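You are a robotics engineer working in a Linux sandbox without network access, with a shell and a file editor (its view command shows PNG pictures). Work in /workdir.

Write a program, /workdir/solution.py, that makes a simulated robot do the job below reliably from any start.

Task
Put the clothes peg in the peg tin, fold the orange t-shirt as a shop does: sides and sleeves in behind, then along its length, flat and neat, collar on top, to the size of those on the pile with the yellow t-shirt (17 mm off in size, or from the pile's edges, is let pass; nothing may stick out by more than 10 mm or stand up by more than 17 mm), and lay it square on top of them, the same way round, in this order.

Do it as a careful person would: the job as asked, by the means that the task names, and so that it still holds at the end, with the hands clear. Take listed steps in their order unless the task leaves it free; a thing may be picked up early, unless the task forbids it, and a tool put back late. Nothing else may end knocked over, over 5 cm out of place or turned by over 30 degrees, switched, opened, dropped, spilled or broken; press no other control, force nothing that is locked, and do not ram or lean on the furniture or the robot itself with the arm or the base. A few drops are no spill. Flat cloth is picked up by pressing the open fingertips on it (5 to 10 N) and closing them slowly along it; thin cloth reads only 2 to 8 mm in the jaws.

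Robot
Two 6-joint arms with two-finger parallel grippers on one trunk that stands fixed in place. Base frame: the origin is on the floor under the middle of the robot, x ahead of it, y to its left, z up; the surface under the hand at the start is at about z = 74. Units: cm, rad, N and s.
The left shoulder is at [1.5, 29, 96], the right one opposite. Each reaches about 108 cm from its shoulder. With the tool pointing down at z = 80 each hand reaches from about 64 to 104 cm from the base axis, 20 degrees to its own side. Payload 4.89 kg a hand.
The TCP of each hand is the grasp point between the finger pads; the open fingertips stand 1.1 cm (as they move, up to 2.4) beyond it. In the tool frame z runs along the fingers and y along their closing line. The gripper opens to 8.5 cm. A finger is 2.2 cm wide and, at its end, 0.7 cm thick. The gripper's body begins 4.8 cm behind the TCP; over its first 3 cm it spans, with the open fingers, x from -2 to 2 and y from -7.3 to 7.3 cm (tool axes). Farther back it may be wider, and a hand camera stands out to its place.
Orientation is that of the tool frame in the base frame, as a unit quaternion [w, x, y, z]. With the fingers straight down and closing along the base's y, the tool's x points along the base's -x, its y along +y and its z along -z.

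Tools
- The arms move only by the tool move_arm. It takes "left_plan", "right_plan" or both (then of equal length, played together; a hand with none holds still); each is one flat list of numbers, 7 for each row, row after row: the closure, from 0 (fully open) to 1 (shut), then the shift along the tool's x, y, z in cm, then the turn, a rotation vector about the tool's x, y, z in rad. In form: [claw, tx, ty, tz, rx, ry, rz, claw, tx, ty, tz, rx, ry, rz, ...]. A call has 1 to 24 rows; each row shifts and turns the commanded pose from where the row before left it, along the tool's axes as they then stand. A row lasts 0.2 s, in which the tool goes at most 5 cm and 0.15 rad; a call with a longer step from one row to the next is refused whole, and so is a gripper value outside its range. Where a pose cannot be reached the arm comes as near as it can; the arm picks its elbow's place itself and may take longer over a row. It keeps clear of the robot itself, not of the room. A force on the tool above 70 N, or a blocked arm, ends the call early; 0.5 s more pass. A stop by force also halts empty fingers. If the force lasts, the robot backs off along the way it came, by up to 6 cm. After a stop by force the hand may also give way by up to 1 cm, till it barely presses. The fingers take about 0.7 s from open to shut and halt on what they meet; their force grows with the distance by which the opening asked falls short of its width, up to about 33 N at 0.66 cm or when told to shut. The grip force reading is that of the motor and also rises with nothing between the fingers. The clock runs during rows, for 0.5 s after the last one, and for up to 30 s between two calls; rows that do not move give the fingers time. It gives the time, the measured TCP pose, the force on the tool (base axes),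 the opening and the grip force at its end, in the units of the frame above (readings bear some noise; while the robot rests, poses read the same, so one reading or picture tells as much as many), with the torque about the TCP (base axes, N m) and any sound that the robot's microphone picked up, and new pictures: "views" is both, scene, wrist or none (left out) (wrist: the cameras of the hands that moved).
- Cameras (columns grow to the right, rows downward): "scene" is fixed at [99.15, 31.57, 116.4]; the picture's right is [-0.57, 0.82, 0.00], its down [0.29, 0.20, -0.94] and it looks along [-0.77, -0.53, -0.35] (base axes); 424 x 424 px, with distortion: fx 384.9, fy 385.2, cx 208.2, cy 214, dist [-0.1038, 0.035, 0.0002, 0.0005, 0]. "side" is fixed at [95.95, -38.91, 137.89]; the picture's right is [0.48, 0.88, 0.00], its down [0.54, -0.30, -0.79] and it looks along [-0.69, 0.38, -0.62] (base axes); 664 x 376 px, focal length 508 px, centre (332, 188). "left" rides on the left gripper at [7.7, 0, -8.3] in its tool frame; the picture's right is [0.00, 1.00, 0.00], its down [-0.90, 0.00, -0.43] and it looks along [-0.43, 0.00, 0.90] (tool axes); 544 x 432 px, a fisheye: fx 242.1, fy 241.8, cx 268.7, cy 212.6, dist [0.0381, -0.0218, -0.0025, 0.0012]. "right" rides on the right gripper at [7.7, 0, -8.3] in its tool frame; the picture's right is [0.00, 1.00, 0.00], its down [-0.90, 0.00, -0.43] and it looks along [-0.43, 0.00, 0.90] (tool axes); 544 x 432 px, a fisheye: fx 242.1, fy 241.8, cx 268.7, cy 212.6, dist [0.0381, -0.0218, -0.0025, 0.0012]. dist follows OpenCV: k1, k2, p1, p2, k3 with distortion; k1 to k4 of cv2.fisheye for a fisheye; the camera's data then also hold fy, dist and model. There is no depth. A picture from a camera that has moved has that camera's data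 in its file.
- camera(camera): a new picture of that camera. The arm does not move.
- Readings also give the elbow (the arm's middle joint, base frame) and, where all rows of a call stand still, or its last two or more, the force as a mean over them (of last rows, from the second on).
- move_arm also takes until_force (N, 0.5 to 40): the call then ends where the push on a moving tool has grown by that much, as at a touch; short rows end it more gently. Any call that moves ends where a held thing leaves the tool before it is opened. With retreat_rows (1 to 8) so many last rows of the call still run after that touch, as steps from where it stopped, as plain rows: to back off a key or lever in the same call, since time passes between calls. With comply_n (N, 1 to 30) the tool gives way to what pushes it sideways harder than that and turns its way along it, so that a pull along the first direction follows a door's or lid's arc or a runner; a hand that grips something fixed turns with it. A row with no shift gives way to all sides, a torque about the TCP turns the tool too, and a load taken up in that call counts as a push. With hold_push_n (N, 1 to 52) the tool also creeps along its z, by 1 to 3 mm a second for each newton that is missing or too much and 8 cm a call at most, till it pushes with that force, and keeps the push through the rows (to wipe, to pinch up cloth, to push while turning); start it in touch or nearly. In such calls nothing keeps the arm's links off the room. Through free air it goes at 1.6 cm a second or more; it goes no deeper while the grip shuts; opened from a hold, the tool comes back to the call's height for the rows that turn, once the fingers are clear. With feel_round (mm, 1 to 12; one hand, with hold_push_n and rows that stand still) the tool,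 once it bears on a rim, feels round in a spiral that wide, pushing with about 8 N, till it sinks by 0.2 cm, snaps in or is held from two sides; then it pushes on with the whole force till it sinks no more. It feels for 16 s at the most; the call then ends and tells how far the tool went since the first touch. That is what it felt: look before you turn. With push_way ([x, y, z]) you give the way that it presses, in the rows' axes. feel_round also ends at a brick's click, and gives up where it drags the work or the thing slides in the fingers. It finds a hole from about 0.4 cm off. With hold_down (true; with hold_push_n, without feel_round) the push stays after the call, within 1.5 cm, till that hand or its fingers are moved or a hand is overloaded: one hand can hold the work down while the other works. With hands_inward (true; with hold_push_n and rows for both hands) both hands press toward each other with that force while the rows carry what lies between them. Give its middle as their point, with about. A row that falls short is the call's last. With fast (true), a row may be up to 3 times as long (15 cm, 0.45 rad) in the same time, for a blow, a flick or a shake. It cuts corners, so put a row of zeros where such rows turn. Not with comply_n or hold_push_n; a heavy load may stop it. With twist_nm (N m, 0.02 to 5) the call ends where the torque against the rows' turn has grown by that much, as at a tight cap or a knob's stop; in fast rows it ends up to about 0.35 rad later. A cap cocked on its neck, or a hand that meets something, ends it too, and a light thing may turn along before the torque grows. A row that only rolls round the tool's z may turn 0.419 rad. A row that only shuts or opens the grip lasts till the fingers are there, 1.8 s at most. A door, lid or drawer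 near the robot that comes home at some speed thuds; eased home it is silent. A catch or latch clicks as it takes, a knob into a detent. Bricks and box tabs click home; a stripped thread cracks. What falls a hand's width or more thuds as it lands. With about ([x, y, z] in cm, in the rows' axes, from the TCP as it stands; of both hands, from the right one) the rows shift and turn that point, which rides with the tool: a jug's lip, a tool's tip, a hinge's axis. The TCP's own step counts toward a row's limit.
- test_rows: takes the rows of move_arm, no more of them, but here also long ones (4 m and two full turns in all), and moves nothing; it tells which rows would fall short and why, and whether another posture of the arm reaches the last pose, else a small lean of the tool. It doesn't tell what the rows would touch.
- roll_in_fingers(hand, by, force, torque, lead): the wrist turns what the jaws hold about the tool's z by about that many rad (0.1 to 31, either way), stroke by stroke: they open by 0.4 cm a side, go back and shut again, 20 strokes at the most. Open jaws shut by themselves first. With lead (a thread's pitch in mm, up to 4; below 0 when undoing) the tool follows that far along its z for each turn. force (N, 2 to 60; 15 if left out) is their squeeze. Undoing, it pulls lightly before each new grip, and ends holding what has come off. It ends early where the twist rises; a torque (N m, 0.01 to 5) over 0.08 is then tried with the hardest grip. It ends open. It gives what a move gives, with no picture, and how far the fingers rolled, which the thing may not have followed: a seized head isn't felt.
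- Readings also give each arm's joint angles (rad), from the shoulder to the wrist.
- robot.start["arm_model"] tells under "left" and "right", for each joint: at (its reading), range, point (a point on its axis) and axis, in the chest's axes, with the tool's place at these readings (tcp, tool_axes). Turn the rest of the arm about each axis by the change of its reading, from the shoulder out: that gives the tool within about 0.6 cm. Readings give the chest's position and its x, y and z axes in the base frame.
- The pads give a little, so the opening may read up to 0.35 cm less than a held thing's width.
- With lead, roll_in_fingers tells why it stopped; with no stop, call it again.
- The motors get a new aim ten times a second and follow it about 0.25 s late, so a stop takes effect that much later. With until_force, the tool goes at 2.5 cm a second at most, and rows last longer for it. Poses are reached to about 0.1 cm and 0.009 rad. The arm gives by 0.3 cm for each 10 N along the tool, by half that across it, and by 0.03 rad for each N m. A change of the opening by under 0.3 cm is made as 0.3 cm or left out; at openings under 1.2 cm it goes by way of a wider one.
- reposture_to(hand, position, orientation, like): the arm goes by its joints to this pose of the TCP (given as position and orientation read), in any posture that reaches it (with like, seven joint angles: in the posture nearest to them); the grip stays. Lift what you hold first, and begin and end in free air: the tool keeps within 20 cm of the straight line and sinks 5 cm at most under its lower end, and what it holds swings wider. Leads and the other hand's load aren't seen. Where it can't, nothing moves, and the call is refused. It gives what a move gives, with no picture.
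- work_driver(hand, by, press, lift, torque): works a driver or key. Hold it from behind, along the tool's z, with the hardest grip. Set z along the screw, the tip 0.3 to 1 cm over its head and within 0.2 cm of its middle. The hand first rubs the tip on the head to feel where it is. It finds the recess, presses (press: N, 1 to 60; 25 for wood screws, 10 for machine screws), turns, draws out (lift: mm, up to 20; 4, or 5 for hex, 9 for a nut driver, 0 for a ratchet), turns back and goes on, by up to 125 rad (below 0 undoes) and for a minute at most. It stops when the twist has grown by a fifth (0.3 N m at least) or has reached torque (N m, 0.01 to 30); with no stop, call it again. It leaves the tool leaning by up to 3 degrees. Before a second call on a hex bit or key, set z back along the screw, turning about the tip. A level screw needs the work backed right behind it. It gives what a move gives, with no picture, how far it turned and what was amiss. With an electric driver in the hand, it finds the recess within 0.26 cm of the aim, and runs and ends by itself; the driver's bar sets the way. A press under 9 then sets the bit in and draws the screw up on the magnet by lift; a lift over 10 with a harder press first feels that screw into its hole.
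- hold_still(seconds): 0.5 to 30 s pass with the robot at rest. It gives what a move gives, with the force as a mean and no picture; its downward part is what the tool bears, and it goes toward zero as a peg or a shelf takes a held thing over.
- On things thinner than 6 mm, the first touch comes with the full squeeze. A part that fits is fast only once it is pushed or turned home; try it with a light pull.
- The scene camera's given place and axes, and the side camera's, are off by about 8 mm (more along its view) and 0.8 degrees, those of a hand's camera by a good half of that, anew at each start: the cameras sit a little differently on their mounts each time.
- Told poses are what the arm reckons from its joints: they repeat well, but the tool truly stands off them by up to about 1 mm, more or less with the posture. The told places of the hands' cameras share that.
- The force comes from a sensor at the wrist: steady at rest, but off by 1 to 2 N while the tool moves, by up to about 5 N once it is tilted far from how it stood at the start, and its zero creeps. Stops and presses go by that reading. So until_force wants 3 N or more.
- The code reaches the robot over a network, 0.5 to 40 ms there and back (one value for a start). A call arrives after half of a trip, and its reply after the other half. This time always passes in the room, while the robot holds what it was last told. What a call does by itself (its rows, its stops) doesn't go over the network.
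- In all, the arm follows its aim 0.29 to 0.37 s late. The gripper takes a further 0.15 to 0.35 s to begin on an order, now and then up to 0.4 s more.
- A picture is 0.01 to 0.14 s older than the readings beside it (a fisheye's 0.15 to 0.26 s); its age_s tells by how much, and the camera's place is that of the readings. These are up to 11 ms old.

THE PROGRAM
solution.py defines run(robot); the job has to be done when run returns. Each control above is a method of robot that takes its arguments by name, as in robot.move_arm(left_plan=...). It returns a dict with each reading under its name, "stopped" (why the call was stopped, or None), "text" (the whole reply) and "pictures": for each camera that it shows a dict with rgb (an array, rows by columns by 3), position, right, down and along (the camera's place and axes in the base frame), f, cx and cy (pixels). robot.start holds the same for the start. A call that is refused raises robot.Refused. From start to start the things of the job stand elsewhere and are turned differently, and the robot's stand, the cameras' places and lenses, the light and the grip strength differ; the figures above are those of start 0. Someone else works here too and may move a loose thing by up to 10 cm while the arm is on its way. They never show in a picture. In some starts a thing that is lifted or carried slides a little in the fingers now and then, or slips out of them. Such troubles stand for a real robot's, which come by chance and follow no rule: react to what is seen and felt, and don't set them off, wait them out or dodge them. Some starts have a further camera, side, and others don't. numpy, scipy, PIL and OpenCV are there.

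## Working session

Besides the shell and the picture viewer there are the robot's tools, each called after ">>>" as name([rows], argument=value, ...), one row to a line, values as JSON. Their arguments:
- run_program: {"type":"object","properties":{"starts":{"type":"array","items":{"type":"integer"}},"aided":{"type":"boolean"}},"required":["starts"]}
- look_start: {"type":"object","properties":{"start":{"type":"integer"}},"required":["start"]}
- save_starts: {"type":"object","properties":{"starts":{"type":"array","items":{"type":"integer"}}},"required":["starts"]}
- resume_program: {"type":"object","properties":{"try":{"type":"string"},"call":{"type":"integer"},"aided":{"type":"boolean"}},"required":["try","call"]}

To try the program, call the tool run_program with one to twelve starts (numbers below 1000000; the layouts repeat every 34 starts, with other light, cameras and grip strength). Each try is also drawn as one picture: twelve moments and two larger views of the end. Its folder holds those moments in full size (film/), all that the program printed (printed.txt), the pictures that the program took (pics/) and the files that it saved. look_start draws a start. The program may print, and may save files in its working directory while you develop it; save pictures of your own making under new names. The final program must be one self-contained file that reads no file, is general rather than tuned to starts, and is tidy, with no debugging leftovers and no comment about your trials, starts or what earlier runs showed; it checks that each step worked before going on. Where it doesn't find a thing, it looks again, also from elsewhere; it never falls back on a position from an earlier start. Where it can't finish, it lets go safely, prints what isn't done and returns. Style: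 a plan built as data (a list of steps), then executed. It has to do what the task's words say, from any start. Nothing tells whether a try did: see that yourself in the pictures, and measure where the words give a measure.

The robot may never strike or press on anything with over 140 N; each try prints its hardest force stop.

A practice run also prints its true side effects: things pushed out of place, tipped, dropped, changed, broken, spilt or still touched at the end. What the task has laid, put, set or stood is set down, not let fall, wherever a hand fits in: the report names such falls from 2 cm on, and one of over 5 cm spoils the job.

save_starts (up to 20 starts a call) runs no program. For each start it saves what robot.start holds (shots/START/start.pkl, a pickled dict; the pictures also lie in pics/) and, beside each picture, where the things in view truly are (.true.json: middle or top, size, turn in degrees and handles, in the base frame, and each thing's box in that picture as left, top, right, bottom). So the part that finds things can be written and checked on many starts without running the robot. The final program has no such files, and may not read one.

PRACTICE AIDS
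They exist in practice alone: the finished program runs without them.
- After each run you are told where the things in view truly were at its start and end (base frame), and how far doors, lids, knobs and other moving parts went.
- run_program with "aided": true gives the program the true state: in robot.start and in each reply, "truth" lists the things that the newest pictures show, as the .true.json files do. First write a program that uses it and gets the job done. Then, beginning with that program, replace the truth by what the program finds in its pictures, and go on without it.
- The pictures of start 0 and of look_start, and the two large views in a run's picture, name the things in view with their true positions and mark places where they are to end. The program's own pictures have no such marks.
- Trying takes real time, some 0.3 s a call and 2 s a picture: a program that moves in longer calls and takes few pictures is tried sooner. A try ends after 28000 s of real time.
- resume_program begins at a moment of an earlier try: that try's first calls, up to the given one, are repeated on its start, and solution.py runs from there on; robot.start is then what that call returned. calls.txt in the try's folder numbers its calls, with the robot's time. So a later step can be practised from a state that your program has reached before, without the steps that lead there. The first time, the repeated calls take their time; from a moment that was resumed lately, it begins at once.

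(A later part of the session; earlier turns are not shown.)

>>> run_program(starts=[355,365,360,361,369,340,342,345,346,347,352,368], aided=true)

```text
start 355: the program ran to its end; ended at 323 s after 170 calls; force stops 0; side effects: tee pile was pushed out of place; picture: runs/046_start355/film.png
truly, at the start (base frame, cm): clothes peg middle [73.4, 30.8, 74.8], turned -98.0 degrees; peg tin top [60.6, 38.6, 74.4], turned -80.0 degrees; orange t-shirt middle [73.3, 5.9, 77.2], its own corners (two of the hem, then the upper outer ends) [[65.3, 6.1, 74.1], [72.6, 6.3, 74.1], [77.4, -4.3, 74.1], [68.4, 14.0, 74.1]], the middle of its top edge [81.4, 3.0, 74.5], 21% lying open; peg tin middle [60.6, 38.6, 76.0], turned -80.0 degrees; mug middle [85.0, 63.0, 80.7], turned -70.0 degrees
truly, at the end (base frame, cm): clothes peg middle [61.3, 38.3, 75.2], turned -35.0 degrees; peg tin top [60.6, 38.6, 74.4], turned -80.0 degrees; orange t-shirt middle [78.2, 19.0, 79.7], its own corners (two of the hem, then the upper outer ends) [[85.9, 26.2, 80.1], [86.8, 19.3, 80.0], [78.9, 23.6, 80.4], [81.2, 12.2, 78.9]], the middle of its top edge [88.2, 21.9, 78.4], 25% lying open; folded yellow t-shirt middle [79.7, 18.7, 77.1], turned -77.0 degrees; folded blue t-shirt middle [80.6, 19.8, 75.0], turned -80.0 degrees; peg tin middle [60.6, 38.6, 76.0], turned -80.0 degrees; mug middle [85.0, 63.0, 80.7], turned -70.0 degrees; miniature television middle [88.5, -36.0, 76.7], turned -86.0 degrees; kettle switch middle [99.3, 62.3, 79.8], turned to 0.0 degrees (shut 0.0, open 14.0)
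truly, parts that move: kettle switch turns from 0 (shut) to 14 (open) degrees: 0 at the start, 0 to 0 on the way, 0 at the end; kettle lid turns from 0 (shut) to 82 (open) degrees: -0 at the start, -0 to -0 on the way, -0 at the end
variant 1
Could not lay the shirt square on the pile: the result is not as it should be.
Not done: spread the shirt face down; fold the right side in; fold the left side in; fold the right sleeve in; fold the left sleeve in; fold the shirt along its length; bring the pile within reach; lay the shirt square on the pile; pat the shirt flat; leave the pile where it stood.
x -11.1..10.7 y -8.2..10.8 size 21.8x19.0
relief [80.9, 81.8, 81.8]

start 365: the program ran to its end; ended at 310 s after 156 calls; force stops 0; side effects: tee pile was pushed out of place; picture: runs/046_start365/film.png
truly, at the start (base frame, cm): clothes peg middle [67.9, 29.9, 74.8], turned -46.0 degrees; peg tin top [63.8, 49.3, 74.4], turned -92.0 degrees; orange t-shirt middle [70.2, 14.8, 77.2], its own corners (two of the hem, then the upper outer ends) [[62.6, 12.4, 74.1], [69.4, 15.0, 74.1], [77.4, 6.4, 74.1], [62.9, 20.9, 74.1]], the middle of its top edge [78.8, 14.7, 74.5], 20% lying open; peg tin middle [63.8, 49.3, 76.0], turned -92.0 degrees
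truly, at the end (base frame, cm): clothes peg middle [63.9, 49.2, 75.2], turned -46.0 degrees; peg tin top [63.8, 49.3, 74.4], turned -92.0 degrees; orange t-shirt middle [83.2, 29.5, 79.7], its own corners (two of the hem, then the upper outer ends) [[94.5, 29.5, 78.4], [85.2, 21.2, 78.4], [86.7, 31.2, 80.2], [84.6, 22.9, 80.8]], the middle of its top edge [91.6, 21.4, 78.3], 28% lying open; folded yellow t-shirt middle [85.0, 27.3, 77.1], turned -124.0 degrees; folded blue t-shirt middle [85.1, 28.0, 75.0], turned -127.0 degrees; peg tin middle [63.8, 49.3, 76.0], turned -92.0 degrees
truly, parts that move: kettle switch turns from 0 (shut) to 14 (open) degrees: 0 at the start, 0 to 0 on the way, 0 at the end; kettle lid turns from 0 (shut) to 82 (open) degrees: -0 at the start, -0 to -0 on the way, -0 at the end
variant 0
Could not lay the shirt square on the pile: a move ended early: stopped in row 4 (right hand): the held thing left the tool; the commanded pose is now the measured one.
Not done: spread the shirt face down; fold the right side in; fold the left side in; fold the left sleeve in; fold the right sleeve in; fold the shirt along its length; bring the pile within reach; lay the shirt square on the pile; pat the shirt flat; leave the pile where it stood.

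start 360: the program ran to its end; ended at 308 s after 170 calls; force stops 0; side effects: none; picture: runs/046_start360/film.png
truly, at the start (base frame, cm): clothes peg middle [70.5, -10.3, 74.8], turned -18.0 degrees; peg tin top [73.5, 8.3, 74.4], turned -76.0 degrees; orange t-shirt middle [85.7, -29.7, 77.2], its own corners (two of the hem, then the upper outer ends) [[78.0, -31.6, 74.1], [85.0, -29.5, 74.1], [92.4, -38.5, 74.1], [78.9, -23.2, 74.1]], the middle of its top edge [94.4, -30.4, 74.5], 20% lying open; peg tin middle [73.5, 8.3, 76.0], turned -76.0 degrees
truly, at the end (base frame, cm): clothes peg middle [73.6, 8.2, 75.2], turned -31.0 degrees; peg tin top [73.5, 8.3, 74.4], turned -76.0 degrees; orange t-shirt middle [74.6, -42.8, 75.5], its own corners (two of the hem, then the upper outer ends) [[65.7, -50.8, 74.2], [67.3, -50.0, 75.0], [70.3, -38.1, 75.1], [82.2, -47.0, 76.5]], the middle of its top edge [66.9, -50.0, 74.1], 23% lying open; folded yellow t-shirt middle [104.3, -7.1, 77.1], turned -57.0 degrees; folded blue t-shirt middle [104.4, -6.7, 75.0], turned -59.0 degrees; mug middle [95.0, 33.0, 80.7], turned -70.0 degrees; peg tin middle [73.5, 8.3, 76.0], turned -76.0 degrees
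truly, parts that move: kettle switch turns from 0 (shut) to 14 (open) degrees: 0 at the start, 0 to 0 on the way, 0 at the end
variant 1
Could not fold the shirt along its length: the fingers did not get the cloth.
Could not bring the pile within reach: the right hand does not reach [120.  -2.  88.].
Not done: bring the pile within reach; lay the shirt square on the pile; pat the shirt flat; leave the pile where it stood.

start 361: the program ran to its end; ended at 128 s after 61 calls; force stops 0; side effects: child tee is still touched; picture: runs/046_start361/film.png
truly, at the start (base frame, cm): clothes peg middle [45.2, -6.9, 74.8], turned 49.0 degrees; peg tin top [37.3, 9.0, 74.4], turned -85.0 degrees; orange t-shirt middle [45.4, -35.4, 77.2], its own corners (two of the hem, then the upper outer ends) [[38.3, -38.9, 74.1], [44.7, -35.3, 74.1], [53.8, -42.5, 74.1], [37.4, -30.5, 74.1]], the middle of its top edge [54.0, -34.2, 74.5], 21% lying open; folded yellow t-shirt middle [68.1, -7.4, 77.1], turned -98.0 degrees; folded blue t-shirt middle [69.1, -7.8, 75.0], turned -100.0 degrees; kettle switch middle [74.3, 32.3, 79.8], turned to 0.0 degrees (shut 0.0, open 14.0); mug middle [60.0, 33.0, 80.7], turned -70.0 degrees; peg tin middle [37.3, 9.0, 76.0], turned -85.0 degrees; kettle lid middle [84.0, 37.5, 97.5], turned to -0.0 degrees (shut 0.0, open 82.0); kettle middle [84.0, 34.7, 87.4], turned -90.0 degrees; miniature television middle [63.5, -66.0, 76.7], turned -86.0 degrees
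truly, at the end (base frame, cm): clothes peg middle [37.5, 8.9, 75.2], turned -40.0 degrees; peg tin top [37.3, 9.0, 74.4], turned -85.0 degrees; orange t-shirt middle [25.8, -38.3, 95.0], its own corners (two of the hem, then the upper outer ends) [[25.8, -23.0, 74.8], [24.9, -53.1, 75.1], [23.0, -59.9, 104.8], [26.8, -14.2, 106.0]], the middle of its top edge [26.7, -39.1, 97.0], 14% lying open; peg tin middle [37.3, 9.0, 76.0], turned -85.0 degrees
truly, parts that move: kettle switch turns from 0 (shut) to 14 (open) degrees: 0 at the start, 0 to 0 on the way, 0 at the end; kettle lid turns from 0 (shut) to 82 (open) degrees: -0 at the start, -0 to -0 on the way, -0 at the end
variant 1
Could not spread the shirt face down: a move ended early: out of reach.
Not done: spread the shirt face down; fold the right side in; fold the left side in; fold the right sleeve in; fold the left sleeve in; fold the shirt along its length; bring the pile within reach; lay the shirt square on the pile; pat the shirt flat; leave the pile where it stood.

start 369: the program ran to its end; ended at 337 s after 183 calls; force stops 0; side effects: none; picture: runs/046_start369/film.png
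truly, at the start (base frame, cm): clothes peg middle [52.2, -3.3, 74.8], turned 176.0 degrees; peg tin top [52.1, 8.4, 74.4], turned -115.0 degrees; orange t-shirt middle [61.7, -31.7, 77.2], its own corners (two of the hem, then the upper outer ends) [[53.8, -30.9, 74.1], [61.0, -31.2, 74.1], [65.0, -42.2, 74.1], [57.4, -23.3, 74.1]], the middle of its top edge [69.6, -35.2, 74.5], 21% lying open; peg tin middle [52.1, 8.4, 76.0], turned -115.0 degrees; folded yellow t-shirt middle [81.7, -2.1, 77.1], turned -61.0 degrees; folded blue t-shirt middle [82.3, -1.6, 75.0], turned -63.0 degrees; mug middle [75.0, 33.0, 80.7], turned -70.0 degrees
truly, at the end (base frame, cm): clothes peg middle [52.3, 8.5, 75.2], turned -159.0 degrees; peg tin top [52.1, 8.4, 74.4], turned -115.0 degrees; orange t-shirt middle [81.9, -1.0, 79.6], its own corners (two of the hem, then the upper outer ends) [[84.9, 5.1, 78.3], [90.2, -0.4, 78.3], [84.1, 3.6, 79.9], [87.0, 0.6, 80.8]], the middle of its top edge [91.8, 5.7, 78.4], 28% lying open; folded yellow t-shirt middle [82.4, -1.4, 77.1], turned -60.0 degrees; folded blue t-shirt middle [82.3, -1.5, 75.0], turned -63.0 degrees; mug middle [75.0, 49.0, 80.7], turned -120.0 degrees; mug middle [75.0, 33.0, 80.7], turned -70.0 degrees; teaspoon middle [74.0, 61.0, 76.7], turned 170.0 degrees; kettle switch middle [89.3, 32.3, 79.8], turned to 0.0 degrees (shut 0.0, open 14.0); peg tin middle [52.1, 8.4, 76.0], turned -115.0 degrees; kettle lid middle [99.0, 37.5, 97.5], turned to -0.0 degrees (shut 0.0, open 82.0); kettle middle [99.0, 34.7, 87.4], turned -90.0 degrees; kettle base middle [99.0, 37.8, 77.1], turned -90.0 degrees
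truly, parts that move: kettle switch turns from 0 (shut) to 14 (open) degrees: 0 at the start, 0 to 0 on the way, 0 at the end; kettle lid turns from 0 (shut) to 82 (open) degrees: -0 at the start, -0 to -0 on the way, -0 at the end
variant 0
Done.
x -11.2..12.3 y -9.2..10.4 size 23.5x19.5
relief [80.4, 80.9, 82.9]

start 340: the program ran to its end; ended at 182 s after 97 calls; force stops 0; side effects: none; picture: runs/046_start340/film.png
truly, at the start (base frame, cm): clothes peg middle [47.6, -8.5, 74.8], turned 168.0 degrees; peg tin top [45.9, 9.2, 74.4], turned -91.0 degrees; orange t-shirt middle [53.7, -20.2, 77.2], its own corners (two of the hem, then the upper outer ends) [[46.0, -22.1, 74.1], [53.0, -20.0, 74.1], [60.3, -29.0, 74.1], [47.0, -13.6, 74.1]], the middle of its top edge [62.4, -21.0, 74.5], 20% lying open; folded yellow t-shirt middle [76.4, 3.6, 77.1], turned -66.0 degrees; folded blue t-shirt middle [77.2, 4.3, 75.0], turned -69.0 degrees; peg tin middle [45.9, 9.2, 76.0], turned -91.0 degrees; mug middle [70.0, 38.0, 80.7], turned -70.0 degrees; miniature television middle [73.5, -61.0, 76.7], turned -86.0 degrees; kettle switch middle [84.3, 37.3, 79.8], turned to 0.0 degrees (shut 0.0, open 14.0)
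truly, at the end (base frame, cm): clothes peg middle [46.0, 9.1, 75.2], turned 134.0 degrees; peg tin top [45.9, 9.2, 74.4], turned -91.0 degrees; orange t-shirt middle [67.5, -33.7, 74.4], its own corners (two of the hem, then the upper outer ends) [[78.5, -8.6, 74.3], [83.2, -35.1, 75.7], [63.3, -48.8, 76.1], [46.0, -19.8, 74.4]], the middle of its top edge [50.9, -44.8, 74.4], 90% lying open; peg tin middle [45.9, 9.2, 76.0], turned -91.0 degrees; folded yellow t-shirt middle [76.4, 3.6, 77.1], turned -66.0 degrees; mug middle [70.0, 38.0, 80.7], turned -70.0 degrees; folded blue t-shirt middle [77.2, 4.3, 75.0], turned -69.0 degrees; kettle switch middle [84.3, 37.3, 79.8], turned to 0.0 degrees (shut 0.0, open 14.0)
truly, parts that move: kettle switch turns from 0 (shut) to 14 (open) degrees: 0 at the start, 0 to 0 on the way, 0 at the end
variant 0
Could not fold the right side in: the result is not as it should be.
Not done: spread the shirt face down; fold the right side in; fold the left side in; fold the left sleeve in; fold the right sleeve in; fold the shirt along its length; bring the pile within reach; lay the shirt square on the pile; pat the shirt flat; leave the pile where it stood.

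start 342: the program ran to its end; ended at 323 s after 173 calls; force stops 0; side effects: none; picture: runs/046_start342/film.png
truly, at the start (base frame, cm): clothes peg middle [48.3, -10.4, 74.8], turned -20.0 degrees; peg tin top [45.7, 15.6, 74.4], turned -96.0 degrees; orange t-shirt middle [60.5, -20.7, 77.2], its own corners (two of the hem, then the upper outer ends) [[52.7, -19.3, 74.1], [59.9, -20.2, 74.1], [63.0, -31.4, 74.1], [57.0, -11.9, 74.1]], the middle of its top edge [68.1, -24.8, 74.5], 20% lying open; peg tin middle [45.7, 15.6, 76.0], turned -96.0 degrees; folded yellow t-shirt middle [76.9, 0.5, 77.1], turned -115.0 degrees; folded blue t-shirt middle [77.8, 0.9, 75.0], turned -117.0 degrees; miniature television middle [73.5, -61.0, 76.7], turned -86.0 degrees; miniature window shade middle [81.3, -59.0, 75.4], turned -88.0 degrees; mug middle [70.0, 38.0, 80.7], turned -70.0 degrees; miniature fireplace middle [89.2, -59.0, 81.5], turned -84.0 degrees; miniature canvas middle [73.5, -70.5, 75.3], turned -90.0 degrees
truly, at the end (base frame, cm): clothes peg middle [45.8, 15.4, 75.2], turned -51.0 degrees; peg tin top [45.7, 15.6, 74.4], turned -96.0 degrees; orange t-shirt middle [75.4, 1.8, 79.6], its own corners (two of the hem, then the upper outer ends) [[84.3, 1.0, 79.3], [81.2, -5.3, 79.1], [79.3, 5.9, 79.4], [78.3, -3.7, 80.6]], the middle of its top edge [85.8, -3.2, 78.3], 25% lying open; folded yellow t-shirt middle [76.9, 0.5, 77.1], turned -115.0 degrees; folded blue t-shirt middle [77.8, 0.9, 75.0], turned -117.0 degrees; kettle switch middle [84.3, 37.3, 79.8], turned to 0.0 degrees (shut 0.0, open 14.0); mug middle [70.0, 38.0, 80.7], turned -70.0 degrees; kettle middle [94.0, 39.7, 87.4], turned -90.0 degrees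; kettle lid middle [94.1, 42.5, 97.5], turned to -0.0 degrees (shut 0.0, open 82.0); miniature television middle [73.5, -61.0, 76.7], turned -86.0 degrees; peg tin middle [45.7, 15.6, 76.0], turned -96.0 degrees; miniature window shade middle [81.3, -59.0, 75.4], turned -88.0 degrees; kettle base middle [94.0, 42.8, 77.1], turned -90.0 degrees; miniature fireplace middle [89.2, -59.0, 81.5], turned -84.0 degrees
truly, parts that move: kettle switch turns from 0 (shut) to 14 (open) degrees: 0 at the start, 0 to 0 on the way, 0 at the end; kettle lid turns from 0 (shut) to 82 (open) degrees: -0 at the start, -0 to -0 on the way, -0 at the end
variant 0
Done.
x -12.1..10.4 y -8.4..9.9 size 22.5x18.3
relief [80.9, 81.5, 81.6]

start 345: the program ran to its end; ended at 324 s after 175 calls; force stops 0; side effects: none; picture: runs/046_start345/film.png
truly, at the start (base frame, cm): clothes peg middle [40.6, 0.7, 74.8], turned 12.0 degrees; peg tin top [43.0, 19.8, 74.4], turned -14.0 degrees; orange t-shirt middle [59.1, -20.9, 77.2], its own corners (two of the hem, then the upper outer ends) [[51.2, -21.2, 74.1], [58.4, -20.5, 74.1], [63.9, -30.8, 74.1], [53.8, -13.1, 74.1]], the middle of its top edge [67.5, -23.3, 74.5], 20% lying open; mug middle [65.0, 43.0, 80.7], turned -70.0 degrees; kettle lid middle [89.1, 47.5, 97.5], turned to -0.0 degrees (shut 0.0, open 82.0); kettle switch middle [79.3, 42.3, 79.8], turned to 0.0 degrees (shut 0.0, open 14.0); folded yellow t-shirt middle [66.1, 7.6, 77.1], turned -100.0 degrees; folded blue t-shirt middle [67.1, 7.3, 75.0], turned -102.0 degrees; kettle middle [89.0, 44.7, 87.4], turned -90.0 degrees; peg tin middle [43.0, 19.8, 76.0], turned -14.0 degrees
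truly, at the end (base frame, cm): clothes peg middle [42.9, 19.9, 75.2], turned -58.0 degrees; peg tin top [43.0, 19.8, 74.4], turned -14.0 degrees; orange t-shirt middle [65.7, 8.0, 79.5], its own corners (two of the hem, then the upper outer ends) [[74.0, 10.8, 78.6], [73.2, 3.9, 78.5], [70.0, 12.8, 79.5], [68.6, 1.5, 79.5]], the middle of its top edge [77.4, 4.8, 78.0], 27% lying open; folded yellow t-shirt middle [66.1, 7.6, 77.1], turned -100.0 degrees; folded blue t-shirt middle [67.1, 7.3, 75.0], turned -102.0 degrees; peg tin middle [43.0, 19.8, 76.0], turned -14.0 degrees; kettle switch middle [79.3, 42.3, 79.8], turned to 0.0 degrees (shut 0.0, open 14.0); mug middle [65.0, 43.0, 80.7], turned -70.0 degrees; kettle lid middle [89.1, 47.5, 97.5], turned to -0.0 degrees (shut 0.0, open 82.0); kettle middle [89.0, 44.7, 87.4], turned -90.0 degrees; miniature television middle [68.5, -56.0, 76.7], turned -86.0 degrees; kettle base middle [89.0, 47.8, 77.1], turned -90.0 degrees; miniature window shade middle [76.3, -54.0, 75.4], turned -88.0 degrees
truly, parts that move: kettle lid turns from 0 (shut) to 82 (open) degrees: -0 at the start, -0 to -0 on the way, -0 at the end; kettle switch turns from 0 (shut) to 14 (open) degrees: 0 at the start, 0 to 0 on the way, 0 at the end
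variant 1
Done.
x -11.1..11.9 y -9.1..9.8 size 23.0x18.9
relief [80.7, 81.2, 81.2]

start 346: the program ran to its end; ended at 317 s after 173 calls; force stops 0; side effects: none; picture: runs/046_start346/film.png
truly, at the start (base frame, cm): clothes peg middle [49.7, 0.5, 74.8], turned 166.0 degrees; peg tin top [47.8, 24.8, 74.4], turned -86.0 degrees; orange t-shirt middle [61.4, -14.7, 77.2], its own corners (two of the hem, then the upper outer ends) [[53.5, -13.8, 74.1], [60.8, -14.2, 74.1], [64.5, -25.3, 74.1], [57.3, -6.2, 74.1]], the middle of its top edge [69.2, -18.4, 74.5], 21% lying open; peg tin middle [47.8, 24.8, 76.0], turned -86.0 degrees; mug middle [70.0, 48.0, 80.7], turned -70.0 degrees; folded yellow t-shirt middle [78.2, 10.5, 77.1], turned -106.0 degrees; miniature television middle [73.5, -51.0, 76.7], turned -86.0 degrees; folded blue t-shirt middle [79.2, 10.6, 75.0], turned -108.0 degrees; miniature window shade middle [81.3, -49.0, 75.4], turned -88.0 degrees; miniature fireplace middle [89.2, -49.0, 81.5], turned -84.0 degrees
truly, at the end (base frame, cm): clothes peg middle [47.9, 24.9, 75.2], turned 139.0 degrees; peg tin top [47.8, 24.8, 74.4], turned -86.0 degrees; orange t-shirt middle [76.8, 10.8, 79.5], its own corners (two of the hem, then the upper outer ends) [[85.2, 11.8, 78.9], [85.0, 6.8, 79.0], [82.5, 14.6, 80.1], [78.2, 6.1, 80.3]], the middle of its top edge [87.2, 5.8, 78.3], 26% lying open; folded yellow t-shirt middle [78.2, 10.5, 77.1], turned -106.0 degrees; folded blue t-shirt middle [79.2, 10.6, 75.0], turned -108.0 degrees; kettle switch middle [84.3, 47.3, 79.8], turned to 0.0 degrees (shut 0.0, open 14.0); kettle middle [94.0, 49.7, 87.4], turned -90.0 degrees; kettle lid middle [94.0, 52.5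, 97.5], turned to -0.0 degrees (shut 0.0, open 82.0); mug middle [70.0, 48.0, 80.7], turned -70.0 degrees; peg tin middle [47.8, 24.8, 76.0], turned -86.0 degrees; miniature television middle [73.5, -51.0, 76.7], turned -86.0 degrees; miniature window shade middle [81.3, -49.0, 75.4], turned -88.0 degrees; kettle base middle [94.0, 52.8, 77.1], turned -90.0 degrees; miniature fireplace middle [89.2, -49.0, 81.5], turned -84.0 degrees
truly, parts that move: kettle switch turns from 0 (shut) to 14 (open) degrees: 0 at the start, 0 to 0 on the way, 0 at the end; kettle lid turns from 0 (shut) to 82 (open) degrees: -0 at the start, -0 to -0 on the way, -0 at the end
variant 0
Done.
x -12.0..10.5 y -10.5..8.8 size 22.5x19.4
relief [80.8, 81.2, 81.2]

start 347: the program ran to its end; ended at 326 s after 182 calls; force stops 0; side effects: none; picture: runs/046_start347/film.png
truly, at the start (base frame, cm): clothes peg middle [47.0, -4.2, 74.8], turned 56.0 degrees; peg tin top [41.3, 8.9, 74.4], turned -73.0 degrees; orange t-shirt middle [50.5, -25.5, 77.2], its own corners (two of the hem, then the upper outer ends) [[42.7, -24.1, 74.1], [49.9, -25.0, 74.1], [53.0, -36.2, 74.1], [46.9, -16.7, 74.1]], the middle of its top edge [58.1, -29.6, 74.5], 20% lying open; folded yellow t-shirt middle [66.5, 0.8, 77.1], turned -94.0 degrees; folded blue t-shirt middle [67.5, 0.7, 75.0], turned -97.0 degrees; peg tin middle [41.3, 8.9, 76.0], turned -73.0 degrees; miniature television middle [68.5, -66.0, 76.7], turned -86.0 degrees; miniature window shade middle [76.3, -64.0, 75.4], turned -88.0 degrees; mug middle [65.0, 33.0, 80.7], turned -70.0 degrees; miniature fireplace middle [84.2, -64.0, 81.5], turned -84.0 degrees; kettle switch middle [79.3, 32.3, 79.8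], turned to 0.0 degrees (shut 0.0, open 14.0); miniature canvas middle [68.5, -75.5, 75.3], turned -90.0 degrees
truly, at the end (base frame, cm): clothes peg middle [41.4, 8.8, 75.2], turned -28.0 degrees; peg tin top [41.3, 8.9, 74.4], turned -73.0 degrees; orange t-shirt middle [66.1, 1.4, 79.6], its own corners (two of the hem, then the upper outer ends) [[74.2, 3.5, 78.4], [73.2, -2.4, 78.6], [67.5, 5.6, 80.8], [67.1, 2.2, 80.4]], the middle of its top edge [77.5, -1.0, 78.3], 27% lying open; folded yellow t-shirt middle [66.5, 0.8, 77.1], turned -94.0 degrees; folded blue t-shirt middle [67.5, 0.7, 75.0], turned -97.0 degrees; kettle switch middle [79.3, 32.3, 79.8], turned to 0.0 degrees (shut 0.0, open 14.0); mug middle [65.0, 33.0, 80.7], turned -70.0 degrees; peg tin middle [41.3, 8.9, 76.0], turned -73.0 degrees; kettle lid middle [89.1, 37.5, 97.5], turned to -0.0 degrees (shut 0.0, open 82.0); kettle middle [89.0, 34.7, 87.4], turned -90.0 degrees; kettle base middle [89.0, 37.8, 77.1], turned -90.0 degrees; miniature television middle [68.5, -66.0, 76.7], turned -86.0 degrees
truly, parts that move: kettle switch turns from 0 (shut) to 14 (open) degrees: 0 at the start, 0 to 0 on the way, 0 at the end; kettle lid turns from 0 (shut) to 82 (open) degrees: -0 at the start, -0 to -0 on the way, -0 at the end
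variant 1
Done.
x -10.9..11.7 y -9.0..9.3 size 22.6x18.3
relief [80.9, 81.5, 81.6]

start 352: the program ran to its end; ended at 330 s after 184 calls; force stops 0; side effects: none; picture: runs/046_start352/film.png
truly, at the start (base frame, cm): clothes peg middle [45.0, 5.1, 74.8], turned -11.0 degrees; peg tin top [38.1, 21.9, 74.4], turned -80.0 degrees; orange t-shirt middle [50.7, -11.6, 77.2], its own corners (two of the hem, then the upper outer ends) [[42.8, -10.5, 74.1], [50.1, -11.2, 74.1], [53.5, -22.3, 74.1], [46.8, -3.0, 74.1]], the middle of its top edge [58.4, -15.5, 74.5], 21% lying open; kettle lid middle [84.1, 52.5, 97.5], turned to -0.0 degrees (shut 0.0, open 82.0); kettle switch middle [74.3, 47.3, 79.8], turned to 0.0 degrees (shut 0.0, open 14.0); folded yellow t-shirt middle [66.9, 11.3, 77.1], turned -65.0 degrees; mug middle [60.0, 48.0, 80.7], turned -70.0 degrees; folded blue t-shirt middle [67.6, 11.9, 75.0], turned -67.0 degrees; kettle middle [84.0, 49.7, 87.4], turned -90.0 degrees; kettle base middle [84.0, 52.8, 77.1], turned -90.0 degrees; peg tin middle [38.1, 21.9, 76.0], turned -80.0 degrees
truly, at the end (base frame, cm): clothes peg middle [38.2, 21.9, 75.2], turned -36.0 degrees; peg tin top [38.1, 21.9, 74.4], turned -80.0 degrees; orange t-shirt middle [65.9, 11.1, 79.6], its own corners (two of the hem, then the upper outer ends) [[69.1, 18.0, 79.0], [72.4, 11.3, 78.8], [70.0, 11.8, 80.8], [71.5, 9.1, 80.0]], the middle of its top edge [77.6, 15.9, 78.4], 28% lying open; folded yellow t-shirt middle [66.9, 11.3, 77.1], turned -65.0 degrees; folded blue t-shirt middle [67.6, 11.9, 75.0], turned -67.0 degrees; kettle switch middle [74.3, 47.3, 79.8], turned to 0.0 degrees (shut 0.0, open 14.0); mug middle [60.0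, 48.0, 80.7], turned -70.0 degrees; kettle lid middle [84.1, 52.5, 97.5], turned to -0.0 degrees (shut 0.0, open 82.0); kettle middle [84.0, 49.7, 87.4], turned -90.0 degrees; peg tin middle [38.1, 21.9, 76.0], turned -80.0 degrees; miniature television middle [63.5, -51.0, 76.7], turned -86.0 degrees; miniature fireplace middle [79.2, -49.0, 81.5], turned -84.0 degrees; miniature window shade middle [71.3, -49.0, 75.4], turned -88.0 degrees; kettle base middle [84.0, 52.8, 77.1], turned -90.0 degrees
truly, parts that move: kettle lid turns from 0 (shut) to 82 (open) degrees: -0 at the start, -0 to -0 on the way, -0 at the end; kettle switch turns from 0 (shut) to 14 (open) degrees: 0 at the start, 0 to 0 on the way, 0 at the end
variant 1
Done.
x -12.0..12.0 y -9.1..10.2 size 24.0x19.2
relief [80.4, 80.9, 81.0]

start 368: the program ran to its end; ended at 306 s after 166 calls; force stops 0; side effects: none; picture: runs/046_start368/film.png
truly, at the start (base frame, cm): clothes peg middle [50.0, -6.4, 74.8], turned 28.0 degrees; peg tin top [51.8, 12.4, 74.4], turned -4.0 degrees; orange t-shirt middle [66.2, -19.1, 77.2], its own corners (two of the hem, then the upper outer ends) [[58.3, -19.3, 74.1], [65.6, -18.7, 74.1], [70.9, -29.1, 74.1], [60.9, -11.2, 74.1]], the middle of its top edge [74.5, -21.6, 74.5], 21% lying open; peg tin middle [51.8, 12.4, 76.0], turned -4.0 degrees; mug middle [75.0, 38.0, 80.7], turned -70.0 degrees; folded yellow t-shirt middle [81.8, 3.2, 77.1], turned -71.0 degrees; folded blue t-shirt middle [82.7, 4.2, 75.0], turned -74.0 degrees
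truly, at the end (base frame, cm): clothes peg middle [51.9, 12.2, 75.2], turned -50.0 degrees; peg tin top [51.8, 12.4, 74.4], turned -4.0 degrees; orange t-shirt middle [81.4, 2.4, 79.6], its own corners (two of the hem, then the upper outer ends) [[88.8, 7.0, 78.9], [88.8, 2.6, 79.2], [85.4, 8.0, 79.3], [88.8, 0.6, 80.8]], the middle of its top edge [92.3, 5.2, 78.3], 27% lying open; folded yellow t-shirt middle [81.8, 3.2, 77.1], turned -71.0 degrees; folded blue t-shirt middle [82.7, 4.2, 75.0], turned -74.0 degrees; kettle switch middle [89.3, 37.3, 79.8], turned to 0.0 degrees (shut 0.0, open 14.0); mug middle [75.0, 38.0, 80.7], turned -70.0 degrees; kettle lid middle [99.1, 42.5, 97.5], turned to -0.0 degrees (shut 0.0, open 82.0); kettle middle [99.0, 39.7, 87.4], turned -90.0 degrees; peg tin middle [51.8, 12.4, 76.0], turned -4.0 degrees; kettle base middle [99.0, 42.8, 77.1], turned -90.0 degrees; miniature television middle [78.5, -61.0, 76.7], turned -86.0 degrees
truly, parts that move: kettle switch turns from 0 (shut) to 14 (open) degrees: 0 at the start, 0 to 0 on the way, 0 at the end; kettle lid turns from 0 (shut) to 82 (open) degrees: -0 at the start, -0 to -0 on the way, -0 at the end
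variant 0
Done.
x -11.5..11.0 y -10.4..9.1 size 22.4x19.5
relief [80.5, 80.9, 81.0]
```

```bash
cd /workdir; ls; ls dev src; wc -l src/*.py; ls runs | tail -30
```

```text
__pycache__
dev
pics
runs
shots
solution.py
src
start0
dev:
big.py
big2.py
coll.py
core.py
crop.py
devlib.py
dry.py
e1.py
e2.py
e3.py
e4.py
e5.py
e6.py
e7.py
e8.py
e9.py
ends.py
endv.py
fake.py
fin.py
fm.py
free.py
geo.py
hm.py
lay.py
lays.py
lg.sh
lib0.py
link.sh
m.jpg
m0.jpg
m1.jpg
m12.jpg
m18.jpg
m2.jpg
m2.py
m24.jpg
m3.py
m30.jpg
m6.jpg
mk.sh
mo.py
mont.py
mounts.py
place.py
place2.py
place3.py
place4.py
place5.py
prim.py
prof.py
pv.py
seq.py
seq2.py
src_old1
src_old2
st.py
strip.py
sub.py
summ.py
t.py
t_cal.py
tail.py
tops.py
x0.py
x1.py
x10.py
x11.py
x12.py
x13.py
x14.py
x15.py
x16.py
x17.py
x2.py
x3.py
x4.py
x5.py
x6.py
x7.py
x8.py
x9.py

src:
a_arms.py
b_pictures.py
c_finding.py
d_handling.py
e_table.py
f_steps.py
  265 src/a_arms.py
  193 src/b_pictures.py
  196 src/c_finding.py
  132 src/d_handling.py
  145 src/e_table.py
  484 src/f_steps.py
 1415 total
039_start268
039_start271
040_start280
040_start286
040_start288
040_start293
040_start302
040_start304
041_start315
041_start317
041_start322
041_start325
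041_start327
041_start335
042_start327
043_start327
044_start327
045_start327
046_start340
046_start342
046_start345
046_start346
046_start347
046_start352
046_start355
046_start360
046_start361
046_start365
046_start368
046_start369
```

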